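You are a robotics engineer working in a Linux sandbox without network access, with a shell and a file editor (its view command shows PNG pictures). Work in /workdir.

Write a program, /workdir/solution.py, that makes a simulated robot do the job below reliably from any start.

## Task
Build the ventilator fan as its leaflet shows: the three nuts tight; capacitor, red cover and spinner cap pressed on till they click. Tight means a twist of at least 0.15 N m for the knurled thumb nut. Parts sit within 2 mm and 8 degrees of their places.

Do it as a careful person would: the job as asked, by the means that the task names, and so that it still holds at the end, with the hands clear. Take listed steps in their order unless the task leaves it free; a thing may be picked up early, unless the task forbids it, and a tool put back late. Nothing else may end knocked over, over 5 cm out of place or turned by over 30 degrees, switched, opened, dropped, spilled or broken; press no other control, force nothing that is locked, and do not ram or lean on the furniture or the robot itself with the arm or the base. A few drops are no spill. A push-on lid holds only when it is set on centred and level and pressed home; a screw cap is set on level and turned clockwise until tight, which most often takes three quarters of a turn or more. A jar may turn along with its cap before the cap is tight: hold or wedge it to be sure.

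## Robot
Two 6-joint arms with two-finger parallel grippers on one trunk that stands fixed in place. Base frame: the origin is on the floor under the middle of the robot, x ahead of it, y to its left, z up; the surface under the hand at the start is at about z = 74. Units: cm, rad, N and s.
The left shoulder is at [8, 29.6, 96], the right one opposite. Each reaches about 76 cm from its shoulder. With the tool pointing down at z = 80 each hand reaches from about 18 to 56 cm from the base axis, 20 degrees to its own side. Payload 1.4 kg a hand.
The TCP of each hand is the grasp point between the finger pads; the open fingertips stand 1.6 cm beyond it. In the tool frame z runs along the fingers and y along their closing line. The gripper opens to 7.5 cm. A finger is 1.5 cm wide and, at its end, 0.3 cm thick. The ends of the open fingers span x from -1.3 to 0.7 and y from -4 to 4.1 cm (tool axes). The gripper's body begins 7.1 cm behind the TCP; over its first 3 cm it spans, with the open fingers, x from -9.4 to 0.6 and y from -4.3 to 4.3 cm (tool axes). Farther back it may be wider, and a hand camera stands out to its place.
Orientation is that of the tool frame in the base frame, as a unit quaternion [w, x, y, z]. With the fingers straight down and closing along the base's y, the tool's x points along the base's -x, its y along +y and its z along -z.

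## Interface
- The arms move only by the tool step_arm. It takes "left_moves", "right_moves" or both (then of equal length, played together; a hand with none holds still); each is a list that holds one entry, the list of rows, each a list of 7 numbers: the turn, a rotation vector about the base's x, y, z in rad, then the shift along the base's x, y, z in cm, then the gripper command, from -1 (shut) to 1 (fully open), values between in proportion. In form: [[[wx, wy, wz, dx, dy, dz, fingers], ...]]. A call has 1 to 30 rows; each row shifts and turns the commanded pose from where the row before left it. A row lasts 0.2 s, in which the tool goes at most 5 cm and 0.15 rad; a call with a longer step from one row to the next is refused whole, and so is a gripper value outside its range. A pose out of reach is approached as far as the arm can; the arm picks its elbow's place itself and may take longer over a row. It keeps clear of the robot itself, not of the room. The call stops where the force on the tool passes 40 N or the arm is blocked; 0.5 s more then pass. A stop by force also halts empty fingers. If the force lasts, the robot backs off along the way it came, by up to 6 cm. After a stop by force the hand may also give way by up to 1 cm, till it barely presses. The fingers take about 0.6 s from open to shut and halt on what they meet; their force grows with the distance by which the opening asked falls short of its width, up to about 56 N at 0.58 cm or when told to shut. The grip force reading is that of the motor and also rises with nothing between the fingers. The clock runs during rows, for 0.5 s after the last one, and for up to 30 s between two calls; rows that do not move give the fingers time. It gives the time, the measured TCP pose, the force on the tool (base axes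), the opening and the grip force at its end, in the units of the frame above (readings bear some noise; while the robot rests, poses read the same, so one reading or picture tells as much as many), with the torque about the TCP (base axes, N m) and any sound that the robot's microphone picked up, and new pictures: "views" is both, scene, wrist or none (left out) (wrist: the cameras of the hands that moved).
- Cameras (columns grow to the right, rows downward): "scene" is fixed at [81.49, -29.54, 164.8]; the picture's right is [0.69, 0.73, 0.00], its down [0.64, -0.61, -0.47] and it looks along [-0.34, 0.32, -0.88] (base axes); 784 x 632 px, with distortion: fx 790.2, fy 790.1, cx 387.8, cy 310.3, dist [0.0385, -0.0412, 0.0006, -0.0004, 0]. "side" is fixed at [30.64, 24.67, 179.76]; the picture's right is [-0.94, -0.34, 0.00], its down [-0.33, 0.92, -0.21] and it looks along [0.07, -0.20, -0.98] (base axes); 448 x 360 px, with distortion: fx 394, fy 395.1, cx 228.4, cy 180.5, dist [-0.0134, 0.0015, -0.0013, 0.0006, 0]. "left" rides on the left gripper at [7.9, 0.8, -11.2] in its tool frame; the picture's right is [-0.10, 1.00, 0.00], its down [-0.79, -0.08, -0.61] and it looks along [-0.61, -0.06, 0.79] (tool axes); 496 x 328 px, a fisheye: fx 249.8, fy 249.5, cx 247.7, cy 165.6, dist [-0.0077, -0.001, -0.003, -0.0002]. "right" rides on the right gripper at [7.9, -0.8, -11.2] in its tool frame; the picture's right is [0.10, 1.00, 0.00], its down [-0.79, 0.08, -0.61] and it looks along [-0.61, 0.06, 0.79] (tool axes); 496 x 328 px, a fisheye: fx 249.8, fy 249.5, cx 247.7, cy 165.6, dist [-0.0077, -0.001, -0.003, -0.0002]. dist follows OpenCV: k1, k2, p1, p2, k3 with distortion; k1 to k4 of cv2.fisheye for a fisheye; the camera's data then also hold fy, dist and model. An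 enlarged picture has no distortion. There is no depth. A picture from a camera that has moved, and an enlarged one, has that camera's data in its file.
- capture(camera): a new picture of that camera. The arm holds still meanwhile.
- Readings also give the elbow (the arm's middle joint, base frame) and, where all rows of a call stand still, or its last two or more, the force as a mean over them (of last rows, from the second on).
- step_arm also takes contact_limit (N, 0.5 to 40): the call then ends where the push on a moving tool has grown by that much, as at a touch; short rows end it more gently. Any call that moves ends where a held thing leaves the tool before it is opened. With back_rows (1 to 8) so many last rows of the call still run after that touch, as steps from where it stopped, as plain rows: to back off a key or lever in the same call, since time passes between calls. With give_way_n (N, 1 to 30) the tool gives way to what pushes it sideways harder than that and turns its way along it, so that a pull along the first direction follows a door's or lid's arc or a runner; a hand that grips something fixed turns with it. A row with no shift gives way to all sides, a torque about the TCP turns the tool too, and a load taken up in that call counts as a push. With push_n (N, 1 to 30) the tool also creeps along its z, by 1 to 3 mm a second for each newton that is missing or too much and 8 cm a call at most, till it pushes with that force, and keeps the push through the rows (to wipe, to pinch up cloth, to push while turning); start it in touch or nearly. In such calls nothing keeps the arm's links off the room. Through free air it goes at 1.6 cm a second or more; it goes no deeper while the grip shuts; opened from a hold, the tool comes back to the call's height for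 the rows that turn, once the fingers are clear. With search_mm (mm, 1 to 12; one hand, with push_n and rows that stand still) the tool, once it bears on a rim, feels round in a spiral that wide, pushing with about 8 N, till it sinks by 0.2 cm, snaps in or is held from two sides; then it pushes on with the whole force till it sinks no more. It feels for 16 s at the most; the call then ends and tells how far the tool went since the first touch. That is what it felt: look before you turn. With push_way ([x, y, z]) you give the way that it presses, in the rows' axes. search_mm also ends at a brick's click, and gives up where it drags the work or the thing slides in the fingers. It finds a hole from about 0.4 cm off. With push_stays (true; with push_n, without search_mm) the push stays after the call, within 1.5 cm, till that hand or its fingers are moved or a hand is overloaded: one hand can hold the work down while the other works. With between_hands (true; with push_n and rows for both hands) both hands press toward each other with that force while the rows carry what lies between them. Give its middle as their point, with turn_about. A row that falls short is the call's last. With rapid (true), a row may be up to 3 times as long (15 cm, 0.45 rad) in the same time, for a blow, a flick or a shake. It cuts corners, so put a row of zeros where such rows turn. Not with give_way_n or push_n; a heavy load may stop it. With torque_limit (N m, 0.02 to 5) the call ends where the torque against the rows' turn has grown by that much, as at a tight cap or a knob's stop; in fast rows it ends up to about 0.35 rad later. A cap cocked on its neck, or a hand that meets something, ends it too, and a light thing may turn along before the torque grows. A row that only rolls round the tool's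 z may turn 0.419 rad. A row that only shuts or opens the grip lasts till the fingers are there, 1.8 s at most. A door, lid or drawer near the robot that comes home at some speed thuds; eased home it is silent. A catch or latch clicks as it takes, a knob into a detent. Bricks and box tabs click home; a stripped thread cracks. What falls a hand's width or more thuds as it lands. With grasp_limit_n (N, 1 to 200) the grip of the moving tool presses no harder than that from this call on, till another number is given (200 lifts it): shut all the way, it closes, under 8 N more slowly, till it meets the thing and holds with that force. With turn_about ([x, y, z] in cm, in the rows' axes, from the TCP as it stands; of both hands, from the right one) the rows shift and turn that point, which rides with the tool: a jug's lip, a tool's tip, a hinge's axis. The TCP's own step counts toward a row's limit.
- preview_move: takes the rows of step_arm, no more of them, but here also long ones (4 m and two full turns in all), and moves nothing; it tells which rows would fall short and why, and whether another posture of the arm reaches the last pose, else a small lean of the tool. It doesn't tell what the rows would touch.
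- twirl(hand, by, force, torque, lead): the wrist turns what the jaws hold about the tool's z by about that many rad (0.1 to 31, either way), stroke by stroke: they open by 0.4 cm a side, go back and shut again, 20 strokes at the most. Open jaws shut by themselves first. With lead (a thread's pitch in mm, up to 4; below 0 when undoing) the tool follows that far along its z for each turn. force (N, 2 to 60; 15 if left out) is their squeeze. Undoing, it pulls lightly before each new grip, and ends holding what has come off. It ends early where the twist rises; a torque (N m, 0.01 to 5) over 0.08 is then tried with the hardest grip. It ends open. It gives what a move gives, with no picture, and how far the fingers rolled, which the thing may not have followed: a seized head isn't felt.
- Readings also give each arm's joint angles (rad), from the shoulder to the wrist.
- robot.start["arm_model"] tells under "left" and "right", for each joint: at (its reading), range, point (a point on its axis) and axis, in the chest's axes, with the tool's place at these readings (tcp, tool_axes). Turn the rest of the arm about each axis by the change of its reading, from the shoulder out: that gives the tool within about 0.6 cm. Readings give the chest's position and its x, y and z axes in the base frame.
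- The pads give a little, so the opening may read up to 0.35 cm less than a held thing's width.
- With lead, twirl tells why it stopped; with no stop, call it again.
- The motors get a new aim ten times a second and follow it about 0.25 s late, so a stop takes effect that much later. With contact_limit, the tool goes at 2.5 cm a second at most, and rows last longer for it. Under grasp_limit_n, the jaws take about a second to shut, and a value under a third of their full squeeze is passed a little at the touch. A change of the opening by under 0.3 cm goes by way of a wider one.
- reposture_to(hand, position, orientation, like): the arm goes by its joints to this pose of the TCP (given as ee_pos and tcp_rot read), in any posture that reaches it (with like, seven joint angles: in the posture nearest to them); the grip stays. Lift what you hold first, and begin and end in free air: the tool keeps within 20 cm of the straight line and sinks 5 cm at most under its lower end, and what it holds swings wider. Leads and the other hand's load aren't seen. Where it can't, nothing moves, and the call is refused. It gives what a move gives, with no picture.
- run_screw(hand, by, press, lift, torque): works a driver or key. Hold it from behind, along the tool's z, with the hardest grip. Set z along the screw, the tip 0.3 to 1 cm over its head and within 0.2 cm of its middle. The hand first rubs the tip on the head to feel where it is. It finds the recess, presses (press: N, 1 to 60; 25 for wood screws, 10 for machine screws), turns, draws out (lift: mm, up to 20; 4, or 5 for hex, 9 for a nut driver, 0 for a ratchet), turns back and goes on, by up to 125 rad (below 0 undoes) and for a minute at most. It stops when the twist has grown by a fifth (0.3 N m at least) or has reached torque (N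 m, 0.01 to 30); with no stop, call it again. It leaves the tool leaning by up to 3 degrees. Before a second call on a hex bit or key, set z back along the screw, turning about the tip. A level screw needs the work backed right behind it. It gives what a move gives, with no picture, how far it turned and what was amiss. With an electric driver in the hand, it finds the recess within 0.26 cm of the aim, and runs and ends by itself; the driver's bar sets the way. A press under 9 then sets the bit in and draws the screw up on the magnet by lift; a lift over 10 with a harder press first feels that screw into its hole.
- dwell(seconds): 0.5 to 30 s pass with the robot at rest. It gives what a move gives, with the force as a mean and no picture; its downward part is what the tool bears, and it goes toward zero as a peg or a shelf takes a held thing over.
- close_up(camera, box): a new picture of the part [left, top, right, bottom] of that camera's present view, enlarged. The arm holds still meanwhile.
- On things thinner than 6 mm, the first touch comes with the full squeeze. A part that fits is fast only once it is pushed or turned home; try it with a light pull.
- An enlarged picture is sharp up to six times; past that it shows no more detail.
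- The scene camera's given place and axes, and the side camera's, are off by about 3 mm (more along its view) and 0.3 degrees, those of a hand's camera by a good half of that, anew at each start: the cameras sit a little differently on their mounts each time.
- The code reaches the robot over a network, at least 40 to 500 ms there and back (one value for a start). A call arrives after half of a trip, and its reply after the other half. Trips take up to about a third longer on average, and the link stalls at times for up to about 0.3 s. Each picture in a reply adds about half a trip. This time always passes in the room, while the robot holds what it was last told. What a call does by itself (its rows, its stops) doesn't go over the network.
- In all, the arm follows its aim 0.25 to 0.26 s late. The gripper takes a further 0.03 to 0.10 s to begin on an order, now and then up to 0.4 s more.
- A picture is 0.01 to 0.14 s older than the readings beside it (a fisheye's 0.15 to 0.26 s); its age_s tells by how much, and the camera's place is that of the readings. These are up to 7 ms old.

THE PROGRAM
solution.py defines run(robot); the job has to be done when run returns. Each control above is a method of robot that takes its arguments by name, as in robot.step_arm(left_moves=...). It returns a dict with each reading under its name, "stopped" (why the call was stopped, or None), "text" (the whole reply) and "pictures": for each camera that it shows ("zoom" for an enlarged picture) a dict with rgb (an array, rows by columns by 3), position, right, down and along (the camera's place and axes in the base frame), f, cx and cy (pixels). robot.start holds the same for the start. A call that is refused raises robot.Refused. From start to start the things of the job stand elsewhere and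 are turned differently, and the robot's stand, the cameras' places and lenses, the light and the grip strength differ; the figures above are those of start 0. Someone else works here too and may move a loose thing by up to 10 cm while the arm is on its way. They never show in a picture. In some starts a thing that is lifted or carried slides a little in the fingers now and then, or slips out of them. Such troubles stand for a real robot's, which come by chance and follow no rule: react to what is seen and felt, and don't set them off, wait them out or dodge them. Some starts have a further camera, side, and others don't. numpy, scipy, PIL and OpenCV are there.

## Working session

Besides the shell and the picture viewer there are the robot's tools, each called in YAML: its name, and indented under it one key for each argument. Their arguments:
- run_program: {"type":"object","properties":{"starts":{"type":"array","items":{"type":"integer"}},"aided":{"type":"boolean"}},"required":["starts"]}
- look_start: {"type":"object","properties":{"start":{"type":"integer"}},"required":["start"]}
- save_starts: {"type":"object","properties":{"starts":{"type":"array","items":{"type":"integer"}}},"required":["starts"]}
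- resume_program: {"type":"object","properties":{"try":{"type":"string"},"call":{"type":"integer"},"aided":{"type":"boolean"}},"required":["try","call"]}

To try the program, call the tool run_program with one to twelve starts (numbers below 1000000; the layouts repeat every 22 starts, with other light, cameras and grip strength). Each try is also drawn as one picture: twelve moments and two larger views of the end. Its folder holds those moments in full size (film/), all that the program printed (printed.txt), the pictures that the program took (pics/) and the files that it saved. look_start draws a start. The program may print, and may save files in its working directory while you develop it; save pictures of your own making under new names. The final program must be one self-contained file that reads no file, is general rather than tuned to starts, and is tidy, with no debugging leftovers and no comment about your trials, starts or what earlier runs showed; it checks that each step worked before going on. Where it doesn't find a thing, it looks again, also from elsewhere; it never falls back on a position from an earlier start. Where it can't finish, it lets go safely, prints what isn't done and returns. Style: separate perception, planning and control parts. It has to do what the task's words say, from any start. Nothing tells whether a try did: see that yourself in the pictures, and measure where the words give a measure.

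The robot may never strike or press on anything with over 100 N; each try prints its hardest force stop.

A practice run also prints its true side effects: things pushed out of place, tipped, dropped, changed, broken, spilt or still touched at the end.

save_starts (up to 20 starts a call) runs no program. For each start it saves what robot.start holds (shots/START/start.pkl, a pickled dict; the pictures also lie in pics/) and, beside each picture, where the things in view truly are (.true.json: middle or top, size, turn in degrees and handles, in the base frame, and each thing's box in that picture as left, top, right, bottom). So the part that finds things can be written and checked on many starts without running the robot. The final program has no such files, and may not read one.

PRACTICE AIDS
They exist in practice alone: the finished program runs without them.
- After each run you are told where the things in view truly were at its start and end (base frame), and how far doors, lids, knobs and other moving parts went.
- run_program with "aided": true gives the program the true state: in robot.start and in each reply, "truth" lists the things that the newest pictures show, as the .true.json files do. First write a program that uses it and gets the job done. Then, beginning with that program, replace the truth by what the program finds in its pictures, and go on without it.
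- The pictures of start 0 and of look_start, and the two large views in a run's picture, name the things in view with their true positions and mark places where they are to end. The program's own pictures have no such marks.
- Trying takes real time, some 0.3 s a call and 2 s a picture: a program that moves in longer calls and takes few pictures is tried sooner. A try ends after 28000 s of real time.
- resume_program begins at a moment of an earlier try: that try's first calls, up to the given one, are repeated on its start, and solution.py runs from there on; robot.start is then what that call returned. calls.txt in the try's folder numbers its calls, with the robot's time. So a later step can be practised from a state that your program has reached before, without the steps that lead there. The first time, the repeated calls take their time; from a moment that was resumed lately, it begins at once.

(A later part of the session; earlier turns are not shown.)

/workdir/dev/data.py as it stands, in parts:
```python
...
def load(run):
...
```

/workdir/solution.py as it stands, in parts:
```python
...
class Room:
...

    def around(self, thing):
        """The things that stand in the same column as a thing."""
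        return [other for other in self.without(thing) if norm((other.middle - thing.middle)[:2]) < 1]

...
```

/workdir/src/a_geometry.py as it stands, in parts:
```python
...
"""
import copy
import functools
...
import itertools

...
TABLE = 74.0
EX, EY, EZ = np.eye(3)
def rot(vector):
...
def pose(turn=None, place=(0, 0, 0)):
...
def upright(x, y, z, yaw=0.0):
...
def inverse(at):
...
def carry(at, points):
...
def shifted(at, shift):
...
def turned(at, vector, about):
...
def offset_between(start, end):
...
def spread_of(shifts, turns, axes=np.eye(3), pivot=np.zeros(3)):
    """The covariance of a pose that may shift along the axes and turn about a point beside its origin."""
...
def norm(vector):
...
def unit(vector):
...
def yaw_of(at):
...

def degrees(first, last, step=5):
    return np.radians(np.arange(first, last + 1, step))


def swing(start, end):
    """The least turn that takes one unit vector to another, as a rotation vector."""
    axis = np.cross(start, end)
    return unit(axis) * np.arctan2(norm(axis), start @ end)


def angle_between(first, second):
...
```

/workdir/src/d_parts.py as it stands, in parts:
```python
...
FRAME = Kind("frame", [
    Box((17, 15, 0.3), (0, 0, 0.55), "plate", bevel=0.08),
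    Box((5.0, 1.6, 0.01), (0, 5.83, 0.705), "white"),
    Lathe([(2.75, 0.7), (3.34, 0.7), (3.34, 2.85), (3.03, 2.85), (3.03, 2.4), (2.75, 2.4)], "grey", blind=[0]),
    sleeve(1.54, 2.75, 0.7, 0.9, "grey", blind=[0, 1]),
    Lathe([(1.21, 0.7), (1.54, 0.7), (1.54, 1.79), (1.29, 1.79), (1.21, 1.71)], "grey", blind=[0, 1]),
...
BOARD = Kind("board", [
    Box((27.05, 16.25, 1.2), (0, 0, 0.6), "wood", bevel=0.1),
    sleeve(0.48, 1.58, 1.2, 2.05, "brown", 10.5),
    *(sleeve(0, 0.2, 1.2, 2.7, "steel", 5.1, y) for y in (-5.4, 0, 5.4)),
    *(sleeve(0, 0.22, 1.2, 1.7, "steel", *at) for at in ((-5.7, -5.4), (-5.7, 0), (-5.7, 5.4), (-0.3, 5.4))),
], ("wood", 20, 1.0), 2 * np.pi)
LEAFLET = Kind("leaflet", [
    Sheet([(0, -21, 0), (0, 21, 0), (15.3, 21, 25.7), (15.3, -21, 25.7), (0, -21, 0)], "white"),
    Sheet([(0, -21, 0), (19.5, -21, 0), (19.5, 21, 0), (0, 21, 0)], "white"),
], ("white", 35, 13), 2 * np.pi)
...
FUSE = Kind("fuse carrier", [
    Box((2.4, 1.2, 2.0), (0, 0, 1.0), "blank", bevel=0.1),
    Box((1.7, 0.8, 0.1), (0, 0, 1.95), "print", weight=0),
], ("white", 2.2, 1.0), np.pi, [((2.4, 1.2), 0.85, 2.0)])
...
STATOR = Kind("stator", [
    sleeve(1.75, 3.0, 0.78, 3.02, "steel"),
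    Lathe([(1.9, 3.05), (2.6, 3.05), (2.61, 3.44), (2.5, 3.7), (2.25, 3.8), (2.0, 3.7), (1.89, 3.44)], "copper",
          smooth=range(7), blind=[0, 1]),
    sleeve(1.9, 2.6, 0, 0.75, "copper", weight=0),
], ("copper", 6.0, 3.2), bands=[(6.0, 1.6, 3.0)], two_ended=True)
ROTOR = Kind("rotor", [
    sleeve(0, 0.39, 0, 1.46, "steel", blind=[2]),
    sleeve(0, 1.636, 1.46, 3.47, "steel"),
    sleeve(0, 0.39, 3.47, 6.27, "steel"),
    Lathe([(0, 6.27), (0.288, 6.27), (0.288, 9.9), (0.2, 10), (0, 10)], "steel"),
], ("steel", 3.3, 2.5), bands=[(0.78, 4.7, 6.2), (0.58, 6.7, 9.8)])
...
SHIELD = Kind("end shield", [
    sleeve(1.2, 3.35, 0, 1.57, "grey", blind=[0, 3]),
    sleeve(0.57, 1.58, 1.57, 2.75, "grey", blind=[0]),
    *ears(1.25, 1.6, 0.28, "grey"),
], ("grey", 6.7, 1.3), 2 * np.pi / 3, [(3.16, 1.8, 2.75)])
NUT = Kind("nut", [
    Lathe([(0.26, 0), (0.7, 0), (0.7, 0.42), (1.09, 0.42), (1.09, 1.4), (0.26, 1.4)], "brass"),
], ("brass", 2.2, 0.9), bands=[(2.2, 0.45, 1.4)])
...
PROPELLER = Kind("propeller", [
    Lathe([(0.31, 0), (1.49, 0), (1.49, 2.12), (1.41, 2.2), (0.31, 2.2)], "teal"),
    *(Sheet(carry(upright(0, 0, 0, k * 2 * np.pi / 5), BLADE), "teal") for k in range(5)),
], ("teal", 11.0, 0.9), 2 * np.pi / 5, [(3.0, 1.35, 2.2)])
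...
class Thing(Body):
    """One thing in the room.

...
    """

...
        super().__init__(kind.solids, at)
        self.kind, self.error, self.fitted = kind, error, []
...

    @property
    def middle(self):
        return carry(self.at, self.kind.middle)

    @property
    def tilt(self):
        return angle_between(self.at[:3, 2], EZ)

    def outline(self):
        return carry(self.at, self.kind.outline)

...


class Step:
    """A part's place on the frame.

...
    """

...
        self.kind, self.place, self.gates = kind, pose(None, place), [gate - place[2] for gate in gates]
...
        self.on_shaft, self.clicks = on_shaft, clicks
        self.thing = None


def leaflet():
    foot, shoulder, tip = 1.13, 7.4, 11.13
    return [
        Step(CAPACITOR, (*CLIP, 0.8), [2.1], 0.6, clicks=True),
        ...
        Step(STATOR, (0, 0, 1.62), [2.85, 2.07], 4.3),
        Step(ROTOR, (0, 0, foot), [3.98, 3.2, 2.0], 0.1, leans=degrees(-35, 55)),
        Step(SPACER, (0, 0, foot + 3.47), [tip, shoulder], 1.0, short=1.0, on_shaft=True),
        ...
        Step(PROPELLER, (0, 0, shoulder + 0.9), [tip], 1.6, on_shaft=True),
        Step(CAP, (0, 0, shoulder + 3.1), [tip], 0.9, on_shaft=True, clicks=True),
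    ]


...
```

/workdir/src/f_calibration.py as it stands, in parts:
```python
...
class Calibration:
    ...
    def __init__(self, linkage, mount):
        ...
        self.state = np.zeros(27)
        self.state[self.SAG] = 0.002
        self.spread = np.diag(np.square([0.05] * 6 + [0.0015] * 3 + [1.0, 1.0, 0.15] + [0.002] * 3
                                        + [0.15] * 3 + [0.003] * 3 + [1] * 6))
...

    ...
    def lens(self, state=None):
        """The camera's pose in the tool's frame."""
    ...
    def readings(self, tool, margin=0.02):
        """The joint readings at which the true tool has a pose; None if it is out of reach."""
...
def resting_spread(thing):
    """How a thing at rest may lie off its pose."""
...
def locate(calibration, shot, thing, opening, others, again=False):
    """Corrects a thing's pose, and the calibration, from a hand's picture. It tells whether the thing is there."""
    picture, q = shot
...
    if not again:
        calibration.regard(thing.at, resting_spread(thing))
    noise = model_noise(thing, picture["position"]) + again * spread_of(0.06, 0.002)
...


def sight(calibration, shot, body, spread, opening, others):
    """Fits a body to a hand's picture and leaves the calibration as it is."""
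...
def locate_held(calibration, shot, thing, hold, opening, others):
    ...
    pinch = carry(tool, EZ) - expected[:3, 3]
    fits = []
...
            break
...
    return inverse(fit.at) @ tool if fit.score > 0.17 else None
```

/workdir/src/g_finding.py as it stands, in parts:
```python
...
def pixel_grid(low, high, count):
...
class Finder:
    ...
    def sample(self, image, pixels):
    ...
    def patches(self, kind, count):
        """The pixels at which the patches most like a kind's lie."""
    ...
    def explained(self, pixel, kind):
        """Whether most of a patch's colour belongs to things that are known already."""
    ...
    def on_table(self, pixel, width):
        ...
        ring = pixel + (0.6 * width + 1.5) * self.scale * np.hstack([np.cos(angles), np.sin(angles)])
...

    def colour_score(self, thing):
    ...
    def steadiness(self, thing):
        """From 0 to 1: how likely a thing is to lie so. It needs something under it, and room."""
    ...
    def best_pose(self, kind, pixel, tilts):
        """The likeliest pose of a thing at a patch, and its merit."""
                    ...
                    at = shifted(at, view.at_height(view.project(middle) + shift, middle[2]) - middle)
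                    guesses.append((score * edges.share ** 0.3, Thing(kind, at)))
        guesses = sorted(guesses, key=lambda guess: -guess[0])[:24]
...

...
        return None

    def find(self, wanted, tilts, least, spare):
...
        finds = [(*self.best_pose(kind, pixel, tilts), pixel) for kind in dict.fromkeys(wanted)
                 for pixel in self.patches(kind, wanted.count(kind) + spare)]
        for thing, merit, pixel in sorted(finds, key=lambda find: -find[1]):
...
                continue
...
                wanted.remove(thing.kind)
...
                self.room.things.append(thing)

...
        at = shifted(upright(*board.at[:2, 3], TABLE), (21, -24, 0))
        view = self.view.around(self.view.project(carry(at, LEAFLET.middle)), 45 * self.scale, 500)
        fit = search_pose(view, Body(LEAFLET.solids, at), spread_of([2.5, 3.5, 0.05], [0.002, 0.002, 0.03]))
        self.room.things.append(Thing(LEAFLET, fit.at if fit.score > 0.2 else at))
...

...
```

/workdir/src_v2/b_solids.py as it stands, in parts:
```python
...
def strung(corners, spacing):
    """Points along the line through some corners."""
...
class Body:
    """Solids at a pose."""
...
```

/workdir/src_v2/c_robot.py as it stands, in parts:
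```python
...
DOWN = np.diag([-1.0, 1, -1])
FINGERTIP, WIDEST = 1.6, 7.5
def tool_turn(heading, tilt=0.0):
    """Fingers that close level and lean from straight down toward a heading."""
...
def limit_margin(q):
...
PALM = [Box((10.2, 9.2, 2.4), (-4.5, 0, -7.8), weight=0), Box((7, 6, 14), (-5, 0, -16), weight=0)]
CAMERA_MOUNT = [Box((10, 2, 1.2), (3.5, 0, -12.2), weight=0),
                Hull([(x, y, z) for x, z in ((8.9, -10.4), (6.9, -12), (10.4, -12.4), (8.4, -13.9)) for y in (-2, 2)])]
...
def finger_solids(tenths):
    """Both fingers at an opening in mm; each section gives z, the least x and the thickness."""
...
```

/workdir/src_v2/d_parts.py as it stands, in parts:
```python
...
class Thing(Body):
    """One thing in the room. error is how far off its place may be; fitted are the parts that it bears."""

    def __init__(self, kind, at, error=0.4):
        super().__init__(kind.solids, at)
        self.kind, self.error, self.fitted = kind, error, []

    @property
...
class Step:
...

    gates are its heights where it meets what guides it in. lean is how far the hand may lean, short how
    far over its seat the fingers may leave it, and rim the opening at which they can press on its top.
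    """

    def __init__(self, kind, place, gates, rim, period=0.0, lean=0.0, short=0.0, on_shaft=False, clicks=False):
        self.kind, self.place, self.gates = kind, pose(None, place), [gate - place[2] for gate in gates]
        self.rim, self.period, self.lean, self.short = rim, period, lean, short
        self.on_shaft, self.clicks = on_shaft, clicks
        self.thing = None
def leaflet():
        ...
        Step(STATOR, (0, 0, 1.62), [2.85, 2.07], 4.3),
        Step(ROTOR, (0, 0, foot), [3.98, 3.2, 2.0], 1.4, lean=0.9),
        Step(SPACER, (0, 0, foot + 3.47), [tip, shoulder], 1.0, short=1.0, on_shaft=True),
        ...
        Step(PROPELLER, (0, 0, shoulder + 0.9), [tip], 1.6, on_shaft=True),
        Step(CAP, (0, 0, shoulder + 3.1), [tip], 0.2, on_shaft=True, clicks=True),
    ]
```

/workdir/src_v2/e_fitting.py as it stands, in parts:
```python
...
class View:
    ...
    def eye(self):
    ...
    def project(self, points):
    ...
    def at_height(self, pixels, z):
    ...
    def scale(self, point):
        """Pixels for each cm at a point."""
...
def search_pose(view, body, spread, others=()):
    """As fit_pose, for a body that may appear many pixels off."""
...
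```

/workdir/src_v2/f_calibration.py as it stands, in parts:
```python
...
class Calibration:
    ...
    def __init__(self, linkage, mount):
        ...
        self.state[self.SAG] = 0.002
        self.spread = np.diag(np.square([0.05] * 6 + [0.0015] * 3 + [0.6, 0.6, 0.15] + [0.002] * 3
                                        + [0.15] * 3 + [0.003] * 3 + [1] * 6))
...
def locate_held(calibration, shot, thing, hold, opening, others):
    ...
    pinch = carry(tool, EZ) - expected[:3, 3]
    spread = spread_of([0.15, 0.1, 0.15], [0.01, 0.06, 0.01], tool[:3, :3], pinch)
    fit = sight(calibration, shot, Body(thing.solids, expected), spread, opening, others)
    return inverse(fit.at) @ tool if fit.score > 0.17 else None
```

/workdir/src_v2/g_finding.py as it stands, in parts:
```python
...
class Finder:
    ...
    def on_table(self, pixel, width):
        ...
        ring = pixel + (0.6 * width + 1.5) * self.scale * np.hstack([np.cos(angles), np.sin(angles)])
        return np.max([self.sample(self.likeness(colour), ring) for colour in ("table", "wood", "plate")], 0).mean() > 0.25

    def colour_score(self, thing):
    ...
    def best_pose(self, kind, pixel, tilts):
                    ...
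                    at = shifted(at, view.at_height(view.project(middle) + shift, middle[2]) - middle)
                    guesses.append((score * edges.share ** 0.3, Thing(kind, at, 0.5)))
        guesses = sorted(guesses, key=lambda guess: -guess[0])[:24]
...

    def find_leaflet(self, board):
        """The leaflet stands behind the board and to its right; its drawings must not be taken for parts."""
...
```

```bash
cd /workdir; cp -r src src_v2; python - <<'E'
import re
def sub(path, old, new, count=1):
    s=open(path).read(); assert old in s,(path,old); open(path,'w').write(s.replace(old,new,count))
sub('src/a_geometry.py','import functools\n','import functools\nimport heapq\n')
sub('src/a_geometry.py','''def swing(start''','''def degrees(first, last, step=5):
    return np.radians(np.arange(first, last + 1, step))


def swing(start''')
# parts
sub('src/d_parts.py','''    """One thing in the room. error is how far off its place may be; fitted are the parts that it bears."""

    def __init__(self, kind, at, error=0.4):
        super().__init__(kind.solids, at)
        self.kind, self.error, self.fitted = kind, error, []
''','''    """One thing in the room.

    error is how far off its place may be, and rival another pose that would have looked the same.
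    fitted are the parts that it bears; misses counts the failed tries to take it.
    """

    def __init__(self, kind, at, error=0.6):
        super().__init__(kind.solids, at)
        self.kind, self.error, self.fitted = kind, error, []
        self.rival, self.doubtful, self.misses = None, False, 0
''')
sub('src/d_parts.py','''    def outline(self):
        return carry(self.at, self.kind.outline)
''','''    def outline(self):
        return carry(self.at, self.kind.outline)

    def move_to(self, at):
        for part in self.fitted:
            part.at = at @ inverse(self.at) @ part.at
        self.at = at
''')
sub('src/d_parts.py','''    gates are its heights where it meets what guides it in. lean is how far the hand may lean, short how
    far over its seat the fingers may leave it, and rim the opening at which they can press on its top.
    """

    def __init__(self, kind, place, gates, rim, period=0.0, lean=0.0, short=0.0, on_shaft=False, clicks=False):
        self.kind, self.place, self.gates = kind, pose(None, place), [gate - place[2] for gate in gates]
        self.rim, self.period, self.lean, self.short = rim, period, lean, short
''','''    gates are its heights where it meets what guides it in. leans are those that the hand may have, short is
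    how far over its seat the fingers may leave it, and rim the opening at which they can press on its top.
    """

    def __init__(self, kind, place, gates, rim, period=0.0, leans=(0.0,), short=0.0, on_shaft=False, clicks=False):
        self.kind, self.place, self.gates = kind, pose(None, place), [gate - place[2] for gate in gates]
        self.rim, self.period, self.leans, self.short = rim, period, leans, short
''')
sub('src/d_parts.py','[3.98, 3.2, 2.0], 1.4, lean=0.9)','[3.98, 3.2, 2.0], 0.1, leans=degrees(-35, 55))')
sub('src/d_parts.py','[tip], 0.2, on_shaft=True, clicks=True),\n    ]\n','[tip], 0.9, on_shaft=True, clicks=True),\n    ]\n\n\nKIT = [BOARD, FRAME] + [step.kind for step in leaflet()]\n')
sub('src/f_calibration.py','[0.6, 0.6, 0.15]','[1.0, 1.0, 0.15]')
sub('src/f_calibration.py','''    spread = spread_of([0.15, 0.1, 0.15], [0.01, 0.06, 0.01], tool[:3, :3], pinch)
    fit = sight(calibration, shot, Body(thing.solids, expected), spread, opening, others)
    return inverse(fit.at) @ tool if fit.score > 0.17 else None
''','''    fits = []
    for slide in (1, 3.5):
        spread = spread_of([0.15 * slide, 0.1, 0.15 * slide], [0.01, 0.06 * slide, 0.01], tool[:3, :3], pinch)
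        fits.append(sight(calibration, shot, Body(thing.solids, expected), spread, opening, others))
        if fits[0].score > 0.35:
            break
    fit = fits[-1] if fits[-1].score > 1.25 * fits[0].score else fits[0]
    return inverse(fit.at) @ tool if fit.score > 0.17 else None
''')
sub('src/f_calibration.py','''    picture, q = shot
    if not again:
''','''    picture, q = shot
    if thing.rival is not None:
        thing.at = max((thing.at, thing.rival), key=lambda at: sight(
            calibration, shot, Body(thing.solids, at), resting_spread(thing), opening, others).score)
        thing.rival = None
    if not again:
''')
# finder
s=open('src/g_finding.py').read()
a=s.index('    def find_leaflet')
s=s[:a]+'''    def rival(self, thing):
        """The pose on the other side of the board's edge that would look the same, if there is one."""
        foot = thing.outline()[:, 2].min()
        for level in {self.room.support(thing.middle + shift) for shift in pixel_grid([-2, -2], [2, 2], 3) @ [EX, EY]}:
            if abs(level - foot) > 0.6:
                middle = self.view.at_height(self.view.project(thing.middle), thing.middle[2] + level - foot)
                return shifted(thing.at, middle - thing.middle)
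        return None

    def find(self, wanted, tilts, least, spare):
        """Adds to the room the missing things of the wanted kinds that show with at least this merit."""
        wanted = [kind for kind in self.room.missing() if kind in wanted]
        finds = [(*self.best_pose(kind, pixel, tilts), pixel) for kind in dict.fromkeys(wanted)
                 for pixel in self.patches(kind, wanted.count(kind) + spare)]
        for thing, merit, pixel in sorted(finds, key=lambda find: -find[1]):
            if merit < least or thing.kind not in wanted or self.room.is_ruled_out(thing):
                continue
            if not self.explained(pixel, thing.kind) and self.steadiness(thing):
                wanted.remove(thing.kind)
                thing.rival = self.rival(thing) if thing.kind.radius < 4 else None
                thing.doubtful = thing.kind is not BOARD and (merit < 0.25 or thing.tilt > 0.1)
                self.room.things.append(thing)

    def find_surroundings(self):
        """The wall runs along the board's left. The leaflet stands behind the board and to its right."""
        board, = self.room.of_kind(BOARD)
        at = shifted(upright(*board.at[:2, 3], TABLE), (21, -24, 0))
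        view = self.view.around(self.view.project(carry(at, LEAFLET.middle)), 45 * self.scale, 500)
        fit = search_pose(view, Body(LEAFLET.solids, at), spread_of([2.5, 3.5, 0.05], [0.002, 0.002, 0.03]))
        self.room.things.append(Thing(LEAFLET, fit.at if fit.score > 0.2 else at))
        self.room.left = board.middle[1] + 25.5

    def find_missing(self):
        """Large things first, as they hide others; then clear cases before faint and slanting ones."""
        self.find([BOARD, FRAME], [0], 0.15, 2)
        if self.room.of_kind(BOARD) and not self.room.of_kind(LEAFLET):
            self.find_surroundings()
        parts = set(KIT) - {BOARD, FRAME}
        self.find([PROPELLER, SHIELD, STATOR], [0], 0.25, 2)
        self.find(parts - {FUSE}, [0], 0.33, 10)
        self.find(parts, [0, 90, 180], 0.18, 5)
        self.find(parts, [30, 60, 120, 150], 0.16, 1)


def frame_in_scene(view, frame, error):
    """The pose at which the scene camera shows the frame, if that is about so far from where it is thought."""
    view = view.around(view.project(frame.middle), (14 + 3 * error) * view.scale(frame.middle), 500)
    spread = spread_of([error, error, 0.05], [0.002, 0.002, 0.04])
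    solids = [Body(part.solids, part.at) for part in frame.fitted if error < 2]
    fits = [search_pose(view, Body(frame.solids, frame.at @ upright(0, 0, 0, yaw)), spread, solids)
            for yaw in ([0] if error < 2 else degrees(-60, 60, 6))]
    fit = max(fits, key=lambda fit: fit.score)
    return fit.at if fit.score > 0.15 else None
'''
s=s.replace('''        return np.max([self.sample(self.likeness(colour), ring) for colour in ("table", "wood", "plate")], 0).mean() > 0.25
''','''        grounds = [self.sample(self.likeness(colour), ring) for colour in ("table", "wood", "plate")]
        return np.max(grounds, 0).mean() > 0.25
''').replace('Thing(kind, at, 0.5)','Thing(kind, at)')
open('src/g_finding.py','w').write(s)
E
cat > src/h_planning.py <<'E'
# ======================================================================================
# Planning: the room, and clearances in it
# ======================================================================================

class Room:
    """The things on the table, the bounds of the table itself, and finds that proved false."""

    def __init__(self):
        self.things, self.ruled_out = [], []
        self.near, self.left = 20.0, 40.0

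    @property
    def frame(self):
        return self.of_kind(FRAME)[0]

    def of_kind(self, kind):
        return [thing for thing in self.things if thing.kind is kind]

    def loose(self, kind=None):
        fixed = [part for thing in self.things for part in thing.fitted]
        return [thing for thing in self.without(*fixed)
                if thing.kind not in (BOARD, LEAFLET, FRAME) and kind in (None, thing.kind)]

    def missing(self):
        return [kind for kind in dict.fromkeys(KIT) for _ in range(KIT.count(kind) - len(self.of_kind(kind)))]

    def without(self, *things):
        return [thing for thing in self.things if thing not in things]

    def around(self, thing):
        """The things that stand in the same column as a thing."""
        return [other for other in self.without(thing) if norm((other.middle - thing.middle)[:2]) < 1]

    def is_ruled_out(self, thing):
        return any(other.kind is thing.kind and norm(other.middle - thing.middle) < 2 for other in self.ruled_out)

    def support(self, place):
        """The height of the table, the board or the frame's plate under a place."""
        for thing in self.of_kind(BOARD) + self.of_kind(FRAME):
            slab = thing.solids[0]
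            if (np.abs(carry(inverse(thing.at), [*place[:2], TABLE])[:2]) < slab.half[:2]).all():
                return TABLE + slab.middle[2] + slab.half[2]
        return TABLE

    def bounds_clearance(self, points):
        x, y, z = points.T
        return min((z - TABLE).min(), (self.left - y).min(), np.maximum(x - self.near, z - TABLE - 14).min())


def clearance(body, corners, things):
    """How far a body with these corners stays from some things; exact up to about 2 cm."""
    low, high = corners.min(0) - 2, corners.max(0) + 2
    least, clouds = 2.0, []
    for thing in things:
        size = thing.kind.radius + thing.kind.height / 2
        if (thing.middle + size > low).all() and (thing.middle - size < high).all():
            cloud = carry(thing.at, thing.kind.cloud)
            clouds.append(cloud[((cloud > low) & (cloud < high)).all(1)])
            if thing.kind.radius > 2.5:
                least = min(least, thing.distance(corners).min())
    if clouds and len(points := np.vstack(clouds)):
        least = min(least, body.distance(points).min())
    return least


def hand_clearance(room, tool, opening, things):
    """The hand's least distance from the things, and that from the table and its bounds."""
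    hand = Body(finger_solids(round(10 * opening)) + PALM + CAMERA_MOUNT, tool)
    corners = hand.outline()
    return clearance(hand, corners, things), room.bounds_clearance(corners)


def load_clearance(room, kind, at, things):
    corners = carry(at, kind.outline)
    return min(clearance(Body(kind.solids, at), corners, things), room.bounds_clearance(corners))


def footprint_distance(thing, points):
    planes = ConvexHull(thing.outline()[:, :2]).equations
    return (points[:, :2] @ planes[:, :2].T + planes[:, 2]).max(1)


def backed_off(tool, distance):
    return shifted(tool, -distance * tool[:3, 2])


def awkwardness(arm, tools):
    """A cost for how near its limits an arm comes at some poses; None if one is out of reach."""
    worst = 0.0
    for tool in tools:
        q = arm.calibration.readings(tool)
        if q is None:
            return None
        worst = max(worst, 0.25 * abs(q[5]) + 0.4 * abs(q[4] - np.pi / 2) + 2 * max(0, 0.7 - q[2])
                    + 4 * max(0, 0.1 - limit_margin(q)))
    return worst


def crowding(room, tools, opening, things, least=0.05):
    """A cost for how near the hand comes to things at some poses; None if it meets one."""
    worst = 0.0
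    for tool in tools:
        from_things, from_bounds = hand_clearance(room, tool, opening, things)
        if from_things < least or from_bounds < 0.05:
            return None
        worst = max(worst, 3 * max(0, 0.7 - from_things))
    return worst


def cheapest(options, *stages):
    """A good option and its cost. Each stage adds a cost, or None to reject; later ones run only as needed."""
    queue = [(0.0, k, 0, 0.0, option) for k, option in enumerate(options)]
    while queue:
        _, k, done, cost, option = heapq.heappop(queue)
        if done == len(stages):
            return option, cost
        if (extra := stages[done](option)) is not None:
            heapq.heappush(queue, (cost + extra - 0.5 * done, k, done + 1, cost + extra, option))
    return None, np.inf


def widest_opening(room, tool, width, things):
    """How far the fingers can open from a width, there and on their way out."""
    for spare in (1.6, 1.2, 0.8):
        opening = min(width + spare, WIDEST)
        if all(hand_clearance(room, backed_off(tool, back), opening, things)[0] > 0.2 for back in (0, 1.5)):
            return opening
    return min(width + 0.5, WIDEST)


def way_out(room, tool, thing):
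    """How far the hand must back off till its fingers are past a thing."""
    for distance in np.arange(2.0, 12, 0.5):
        if hand_clearance(room, backed_off(tool, distance), 0, [thing])[0] > 1.2:
            return distance
    return 12.0


# ======================================================================================
# Planning: grips
# ======================================================================================

LEANS = degrees(-35, 55)


class Grip:
    """A way to hold a thing: hold is the tool's pose in the thing's frame at the pose start."""

    def __init__(self, start, hold, width, cost):
        self.start, self.hold, self.width, self.cost = start, hold, width, cost
        self.tool, self.opening = start @ hold, WIDEST


def flipped(thing):
    return thing.at @ turned(np.eye(4), np.pi * EX, thing.kind.middle)


def closing_lines(at, width):
    """The level lines along which the fingers can close on a band, in its thing's frame, and the widths."""
    up = at[2, :3]
    if not np.isscalar(width):
        return [(sign * line, w) for line, w in zip((EX, EY), width) for sign in (1, -1) if abs(line @ up) < 0.35]
    if abs(up[2]) > 0.98:
        return [(rot([0, 0, angle])[:, 1], width) for angle in degrees(0, 350, 10)]
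    return [(sign * unit(np.cross(EZ, up)), width) for sign in (1, -1)]


def reaching(room, thing, at, turn, point, depth):
    """The hold whose fingertips go so far past a point of a thing, or as far as the ground lets them."""
    sine, _, cosine = -(at[:3, :3] @ turn)[2]
    floor = min(thing.outline()[:, 2].min(), room.support(thing.middle))
    beyond = min(depth, (carry(at, point)[2] - floor - 0.17 - 0.58 * abs(sine)) / cosine)
    return pose(turn, point - turn[:, 2] * (FINGERTIP - beyond))


def band_grips(room, thing, leans):
    """Grips round a thing's axis. Their lean is the tilt that the tool has when the thing is upright."""
    starts = [thing.at] + [flipped(thing)] * thing.kind.two_ended
    for at, (band, low, high) in itertools.product(starts, thing.kind.bands):
        for (line, width), lean in itertools.product(closing_lines(at, band), leans):
            turn = tool_turn(np.arctan2(-line[0], line[1]), lean)
            slant = angle_between(at[:3, :3] @ turn[:, 2], -EZ)
            depth = np.clip((high - low) / 2, 0.25, 0.9)
            lowest = min(low + depth * max(0, np.cos(lean)) + 0.58 * abs(np.sin(lean)), high - 0.15)
            heights = [lowest] + [high - 0.45] * int(lean < -0.3 and high - lowest > 0.7)
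            for height in heights if slant < 0.99 else []:
                yield Grip(at, reaching(room, thing, at, turn, EZ * height, depth), width, (abs(lean) + slant) / 2)


def plain_grips(room, thing):
    """Grips across a thing's thickest part, however it lies."""
    kind, axes = thing.kind, thing.at[:3, :3]
    point = EZ * kind.patch[2]
    lines = [(line, np.ptp(kind.outline @ line)) for line, _ in closing_lines(thing.at, kind.bands[0][0])]
    if abs(axes[2, 2]) < 0.1 and kind.height < 5.5:
        lines, point = lines + [(EZ, kind.height), (-EZ, kind.height)], kind.middle
    for (line, width), tilt in itertools.product(lines, LEANS):
        x, y, _ = axes @ line
        turn = axes.T @ tool_turn(np.arctan2(-x, y), tilt)
        if width < WIDEST - 0.6:
            yield Grip(thing.at, reaching(room, thing, thing.at, turn, point, 0.7), width, abs(tilt))


def entry_cost(room, thing, grip):
    """A cost for getting the fingers round a thing. It chooses how far they open for that."""
    if hand_clearance(room, grip.tool, grip.width + 0.4, [thing])[0] < 0:
        return None
    way_in = [backed_off(grip.tool, distance) for distance in (0, 1.5, 3)]
    for spare, extra in ((1.6, 0.0), (1.0, 0.4), (0.6, 1.0)):
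        grip.opening = min(grip.width + spare, WIDEST)
        if (cost := crowding(room, way_in, grip.opening, room.without(thing))) is not None:
            return cost + extra
    return None


def best_grip(room, arm, thing, grips, onward=lambda grip: 0.0, near=None):
    """The best grip with which an arm can lift a thing, and its cost; near is a tool pose to keep close to."""
    def reach(grip):
        cost = awkwardness(arm, [grip.tool, shifted(grip.tool, 1.5 * EZ), backed_off(grip.tool, 4)])
        change = 0 if near is None or cost is None else 2 * norm(offset_between(near, grip.tool)[3:])
        return None if cost is None else cost + grip.cost + change

    if norm((thing.middle - arm.linkage.base)[:2]) > 74:
        return None, np.inf
    return cheapest(grips, reach, functools.partial(entry_cost, room, thing), onward)


# ======================================================================================
# Planning: errands, in each of which an arm takes a thing and sets it down elsewhere
# ======================================================================================

SITE, SITE_YAW = np.array([31.0, 0.0]), 0.0


def best_release(room, arm, hold, width, places, rise, things, onward=lambda at: 0.0):
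    """The best of some (cost, pose) pairs for a held thing that comes from so far above, and its cost."""
    def tools(at):
        return [shifted(at @ hold, EZ * height) for height in (0, rise, rise / 2)]

    def reach(place):
        cost = awkwardness(arm, tools(place[1])[:2] + [shifted(place[1] @ hold, -0.7 * EZ)])
        return None if cost is None else cost + place[0]

    best, cost = cheapest(places, reach, lambda place: crowding(room, tools(place[1]), width + 0.6, things),
                          lambda place: onward(place[1]))
    return best and best[1], cost


def turns_of(at, period):
    return [at @ upright(0, 0, 0, angle) for angle in np.arange(0, 2 * np.pi - 0.01, period or np.radians(10))]


def free_spots(room, arm, thing, keep_clear=()):
    """Some (cost, place) pairs on the table that have room round them and suit the arm."""
    x, y = np.meshgrid(np.arange(room.near + 6, 50, 1.5), np.arange(-44, room.left - 7, 1.5))
    spots = np.stack([x.ravel(), y.ravel()], 1)
    size = max(thing.kind.radius, thing.kind.height / 2)
    gaps = np.min([footprint_distance(other, spots) for other in [*room.without(thing), *keep_clear]], 0) - size
    reach = norm(spots - arm.linkage.base[:2])
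    costs = (0.4 * np.maximum(5.5 - gaps, 0) + 0.25 * np.maximum(np.abs(reach - 35) - 5, 0)
             + 0.015 * norm(spots - thing.middle[:2]) + 0.15 * np.maximum(29 - spots[:, 0], 0))
    chosen = []
    for k in np.argsort(costs):
        if gaps[k] > 1.2 and len(chosen) < 7 and all(norm(spots[k] - spot) > 5 for _, spot in chosen):
            chosen.append((costs[k], spots[k]))
    return chosen


def resting_places(kind, turn, spots):
    """The (cost, pose) pairs for a thing with some turn, and any turn about the vertical, at these spots."""
    at = pose(turn, -(turn @ kind.middle) * [1, 1, 0] - EZ * (kind.outline @ turn[2]).min())
    return [(cost, upright(*spot, TABLE, yaw) @ at) for cost, spot in spots for yaw in degrees(0, 345, 15)]


class Errand:
    """Takes a thing to a free spot and stands it upright there."""

    rise = 1.5

    def __init__(self, room, arm, thing, keep_clear=()):
        self.room, self.arm, self.thing, self.keep_clear = room, arm, thing, keep_clear
        self.grip, self.cost = None, np.inf

    def grips(self):
        return band_grips(self.room, self.thing, LEANS)

    @functools.cached_property
    def spots(self):
        return free_spots(self.room, self.arm, self.thing, self.keep_clear)

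    def places(self, hold):
        return resting_places(self.thing.kind, np.eye(3), self.spots)

    def onward(self, at):
        return 0.0

    def release(self, hold, width):
        return best_release(self.room, self.arm, hold, width, self.places(hold), self.rise,
                            self.room.without(self.thing), self.onward)

    def sort_of(self, hold):
        """What the release depends on."""
        return tuple(hold[2].round(1))

    def plan(self, near=None):
        costs = {}

        def release_cost(grip):
            key = grip.width, self.sort_of(grip.hold)
            if key not in costs:
                costs[key] = self.release(grip.hold, grip.width)[1]
            return costs[key] if np.isfinite(costs[key]) else None

        self.grip, self.cost = best_grip(self.room, self.arm, self.thing, self.grips(), release_cost, near)
        self.cost += self.thing.misses
        return self


class Relaying(Errand):
    """Lays a thing on its side where a second errand can right it or, with a step given, fit it."""

    def __init__(self, room, arm, thing, arms, step=None):
        super().__init__(room, arm, thing)
        self.arms, self.step = arms, step

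    def grips(self):
        return plain_grips(self.room, self.thing)

    def places(self, hold):
        turn = self.thing.at[:3, :3]
        if abs(turn[2, 2]) < 0.25:
            return resting_places(self.thing.kind, turn, self.spots)
        return [place for sign in (1, -1)
                for place in resting_places(self.thing.kind, rot(sign * np.pi / 2 * hold[:3, 1]), self.spots)]

    def onward(self, at):
        laid, room = Thing(self.thing.kind, at), Room()
        room.things, room.left = self.room.without(self.thing), self.room.left
        cost = min(best_grip(room, arm, laid, band_grips(room, laid, LEANS))[1] for arm in self.arms)
        return 0.5 * cost if np.isfinite(cost) else None

    def sort_of(self, hold):
        return tuple(hold[2].round(1)) if abs(self.thing.at[2, 2]) > 0.25 else tuple(hold[:3, :3].round(1).ravel())


class Fitting(Errand):
    """Takes a part to its place on the frame."""

    def __init__(self, room, arm, thing, step):
        super().__init__(room, arm, thing)
        self.step, self.rise = step, step.gates[0] + 2.4

    def grips(self):
        return band_grips(self.room, self.thing, self.step.leans)

    def places(self, hold):
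        return [(2 * short, shifted(at, short * EZ)) for short in np.arange(0, self.step.short + 0.01, 0.125)
                for at in turns_of(self.room.frame.at @ self.step.place, self.step.period)]

    def release(self, hold, width):
        if self.step.kind is NUT:
            start, span = nut_stroke(self.room, self.arm, self.step, hold, self.room.without(self.thing))
            return start, 4 / span if span else np.inf
        return super().release(hold, width)

    def sort_of(self, hold):
        return super().sort_of(hold), round(10 * (yaw_of(hold @ pose(DOWN)) % self.step.period)) if self.step.period else 0


class Siting(Errand):
    """Takes the frame to where both arms work well."""

    def __init__(self, room, arm, site):
        super().__init__(room, arm, room.frame)
        self.site = site

    def places(self, hold):
        return [(0.0, self.site)]

    def sort_of(self, hold):
        return tuple(hold[:3].round(2).ravel())


def site_cost(at):
    x, y = np.abs(at[:2, 3] - SITE)
    return 0.06 * x * x + 0.04 * y * y


def in_the_way(room, site):
    """The things that lie where the frame is to stand."""
    plate = Thing(FRAME, site)
    return [thing for thing in room.without(room.frame)
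            if footprint_distance(plate, carry(thing.at, thing.kind.cloud)).min() < 1.0]


def choose_site(room, arms):
    """A pose for the frame to which an arm can bring it, with as little as can be to clear away."""
    frame = room.frame
    sites = [upright(*SITE + shift, TABLE, yaw) for shift in pixel_grid([-2, -8], [6, 8], 5)
             for yaw in yaw_of(frame.at) + degrees(-90, 90, 30)]

    def clearing(site):
        things = in_the_way(room, site)
        return 2.5 * len(things) if all(thing in room.loose() and thing.kind is not ROTOR for thing in things) else None

    def carrying(site):
        if site is frame.at:
            return 0.0
        cleared = Room()
        cleared.things, cleared.left = room.without(*in_the_way(room, site)), room.left
        cost = min(Siting(cleared, arm, site).plan().cost for arm in arms)
        return 1 + 0.3 * cost if np.isfinite(cost) else None

    return cheapest([frame.at, *sites], site_cost, clearing, carrying)[0]


def first_feasible(*groups):
    """The cheapest errand of the first group that has one which can be done."""
    for errands in groups:
        best = min((errand.plan() for errand in errands), key=lambda errand: errand.cost, default=None)
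        if best and best.grip:
            return best
    return None


def removal(room, arms, thing, keep_clear):
    """An errand that takes a thing out of the way."""
    return first_feasible([Errand(room, arm, thing, keep_clear) for arm in arms],
                          [Relaying(room, arm, thing, arms, keep_clear) for arm in arms])


def next_errand(room, arms, step, clearing=True):
    """The errand that fits a part for a step, or else one that makes that easier."""
    things = room.loose(step.kind)
    pairs = list(itertools.product(arms, things))
    errand = first_feasible([Fitting(room, arm, thing, step) for arm, thing in pairs],
                            [Errand(room, arm, thing) for arm, thing in pairs if step.kind is not ROTOR],
                            [Relaying(room, arm, thing, arms) for arm, thing in pairs])
    if errand or not clearing:
        return errand
    gaps = {other: min(norm(other.middle - thing.middle) for thing in things) - other.kind.radius
            for other in room.loose() if other not in things}
    for other in sorted(gaps, key=gaps.get)[:4]:
        cleared = Room()
        cleared.things, cleared.left = room.without(other), room.left
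        if next_errand(cleared, arms, step, False) and (errand := removal(room, arms, other, [other])):
            return errand
    return None


def nut_stroke(room, arm, step, hold, things):
    """A nut's pose at the start of the longest clockwise stroke that the hand can make, and the stroke's angle."""
    places = turns_of(room.frame.at @ step.place, 0)[::-1]
    free = [awkwardness(arm, [at @ hold, shifted(at @ hold, 3.5 * EZ)]) is not None
            and crowding(room, [at @ hold], 3.4, things) is not None
            and crowding(room, [at @ hold], 3.4, room.of_kind(ROTOR), 0.4) is not None for at in places]
    runs = [len(list(itertools.takewhile(bool, free[k:] + free[:k]))) - 1 for k in range(len(free))]
    first, count = int(np.argmax(runs)), min(max(runs), 18)
    if count < 4:
        return None, 0.0
    return places[(first + (max(runs) - count) // 2) % len(places)], count * 2 * np.pi / len(places)


# ======================================================================================
# Planning: viewpoints and routes
# ======================================================================================

def viewpoint(arm, point, distance, swerve=0.0, tilt=0.1):
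    """A pose of the tool, high over all things, from which its camera sees a point; None if there is none."""
    way = (point - arm.linkage.base) * [1, 1, 0]
    turn = tool_turn(np.arctan2(way[1], way[0]) + swerve, tilt)
    tool = pose(turn, point - turn @ (arm.calibration.lens()[:3, 3] + distance * np.array([-0.35, 0, 0.94])))
    tools = [shifted(tool, EZ * max(0, 89 - tool[2, 3]) - pull * unit(way)) for pull in sorted(range(-8, 30, 2), key=abs)]
    return next((tool for tool in tools if arm.calibration.readings(tool, 0.08) is not None), None)


def raised(arm, tool, height):
    """Joint readings for the tool lifted to a height, and drawn in as far as that takes."""
    tool = shifted(tool, EZ * max(0, height - tool[2, 3]))
    inward = unit((arm.linkage.base - tool[:3, 3]) * [1, 1, 0])
    for pull in sorted(range(-12, 25), key=abs):
        q = arm.calibration.readings(shifted(tool, inward * pull))
        if q is not None:
            return q
    return None


def route(room, arm, goal):
    """Joint readings along the lowest way to the goal's on which the hand and its load stay clear."""
    things = room.without(arm.load)

    def gap(q):
        tool = arm.calibration.tool(q)
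        least = min(hand_clearance(room, tool, arm.opening, things))
        if arm.load:
            least = min(least, load_clearance(room, arm.load.kind, tool @ inverse(arm.hold), things))
        return least

    ends = [(arm.linkage.tool(q)[:3, 3], gap(q)) for q in (arm.q, goal)]
    best, best_shortfall = [arm.q, goal], np.inf
    for height in (0, 80, 84, 88, 92, 96, 100):
        vias = [raised(arm, arm.calibration.tool(q), height) for q in (arm.q, goal)]
        path = [arm.q] + [q for q in vias if q is not None] + [goal]
        shortfall = 0.0
        for q in strung(np.array(path), 0.04):
            place = arm.linkage.tool(q)[:3, 3]
            wanted = min(1.8, *(free - 0.15 + 0.3 * norm((place - end)[:2]) for end, free in ends))
            shortfall = max(shortfall, wanted - gap(q))
            if shortfall >= best_shortfall:
                break
        if shortfall < best_shortfall:
            best, best_shortfall = path, shortfall
        if shortfall <= 0:
            break
    return best


E
python - <<'E'
def sub(path, old, new, count=1):
    s=open(path).read(); assert old in s,(path,old); open(path,'w').write(s.replace(old,new,count))
p='/workdir/src/h_planning.py'
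sub(p,'''    """Lays a thing on its side where a second errand can right it or, with a step given, fit it."""

    def __init__(self, room, arm, thing, arms, step=None):
        super().__init__(room, arm, thing)
        self.arms, self.step = arms, step
''','''    """Lays a thing on its side where one of the arms can take it and right it."""

    def __init__(self, room, arm, thing, arms, keep_clear=()):
        super().__init__(room, arm, thing, keep_clear)
        self.arms = arms
''')
sub(p,'''    def around(self, thing):''','''    def cleared_of(self, *things):
        """The room as it would be without some things."""
        room = copy.copy(self)
        room.things = self.without(*things)
        return room

    def around(self, thing):''')
sub(p,'''        laid, room = Thing(self.thing.kind, at), Room()
        room.things, room.left = self.room.without(self.thing), self.room.left
''','''        laid, room = Thing(self.thing.kind, at), self.room.cleared_of(self.thing)
''')
sub(p,'''        cleared = Room()
        cleared.things, cleared.left = room.without(*in_the_way(room, site)), room.left
        cost = min(Siting(cleared, arm, site)''','''        cost = min(Siting(room.cleared_of(*in_the_way(room, site)), arm, site)''')
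sub(p,'''        cleared = Room()
        cleared.things, cleared.left = room.without(other), room.left
        if next_errand(cleared, arms''','''        if next_errand(room.cleared_of(other), arms''')
sub('/workdir/src/a_geometry.py','import functools\n','import copy\nimport functools\n')
E
```

```text
(no output)
```

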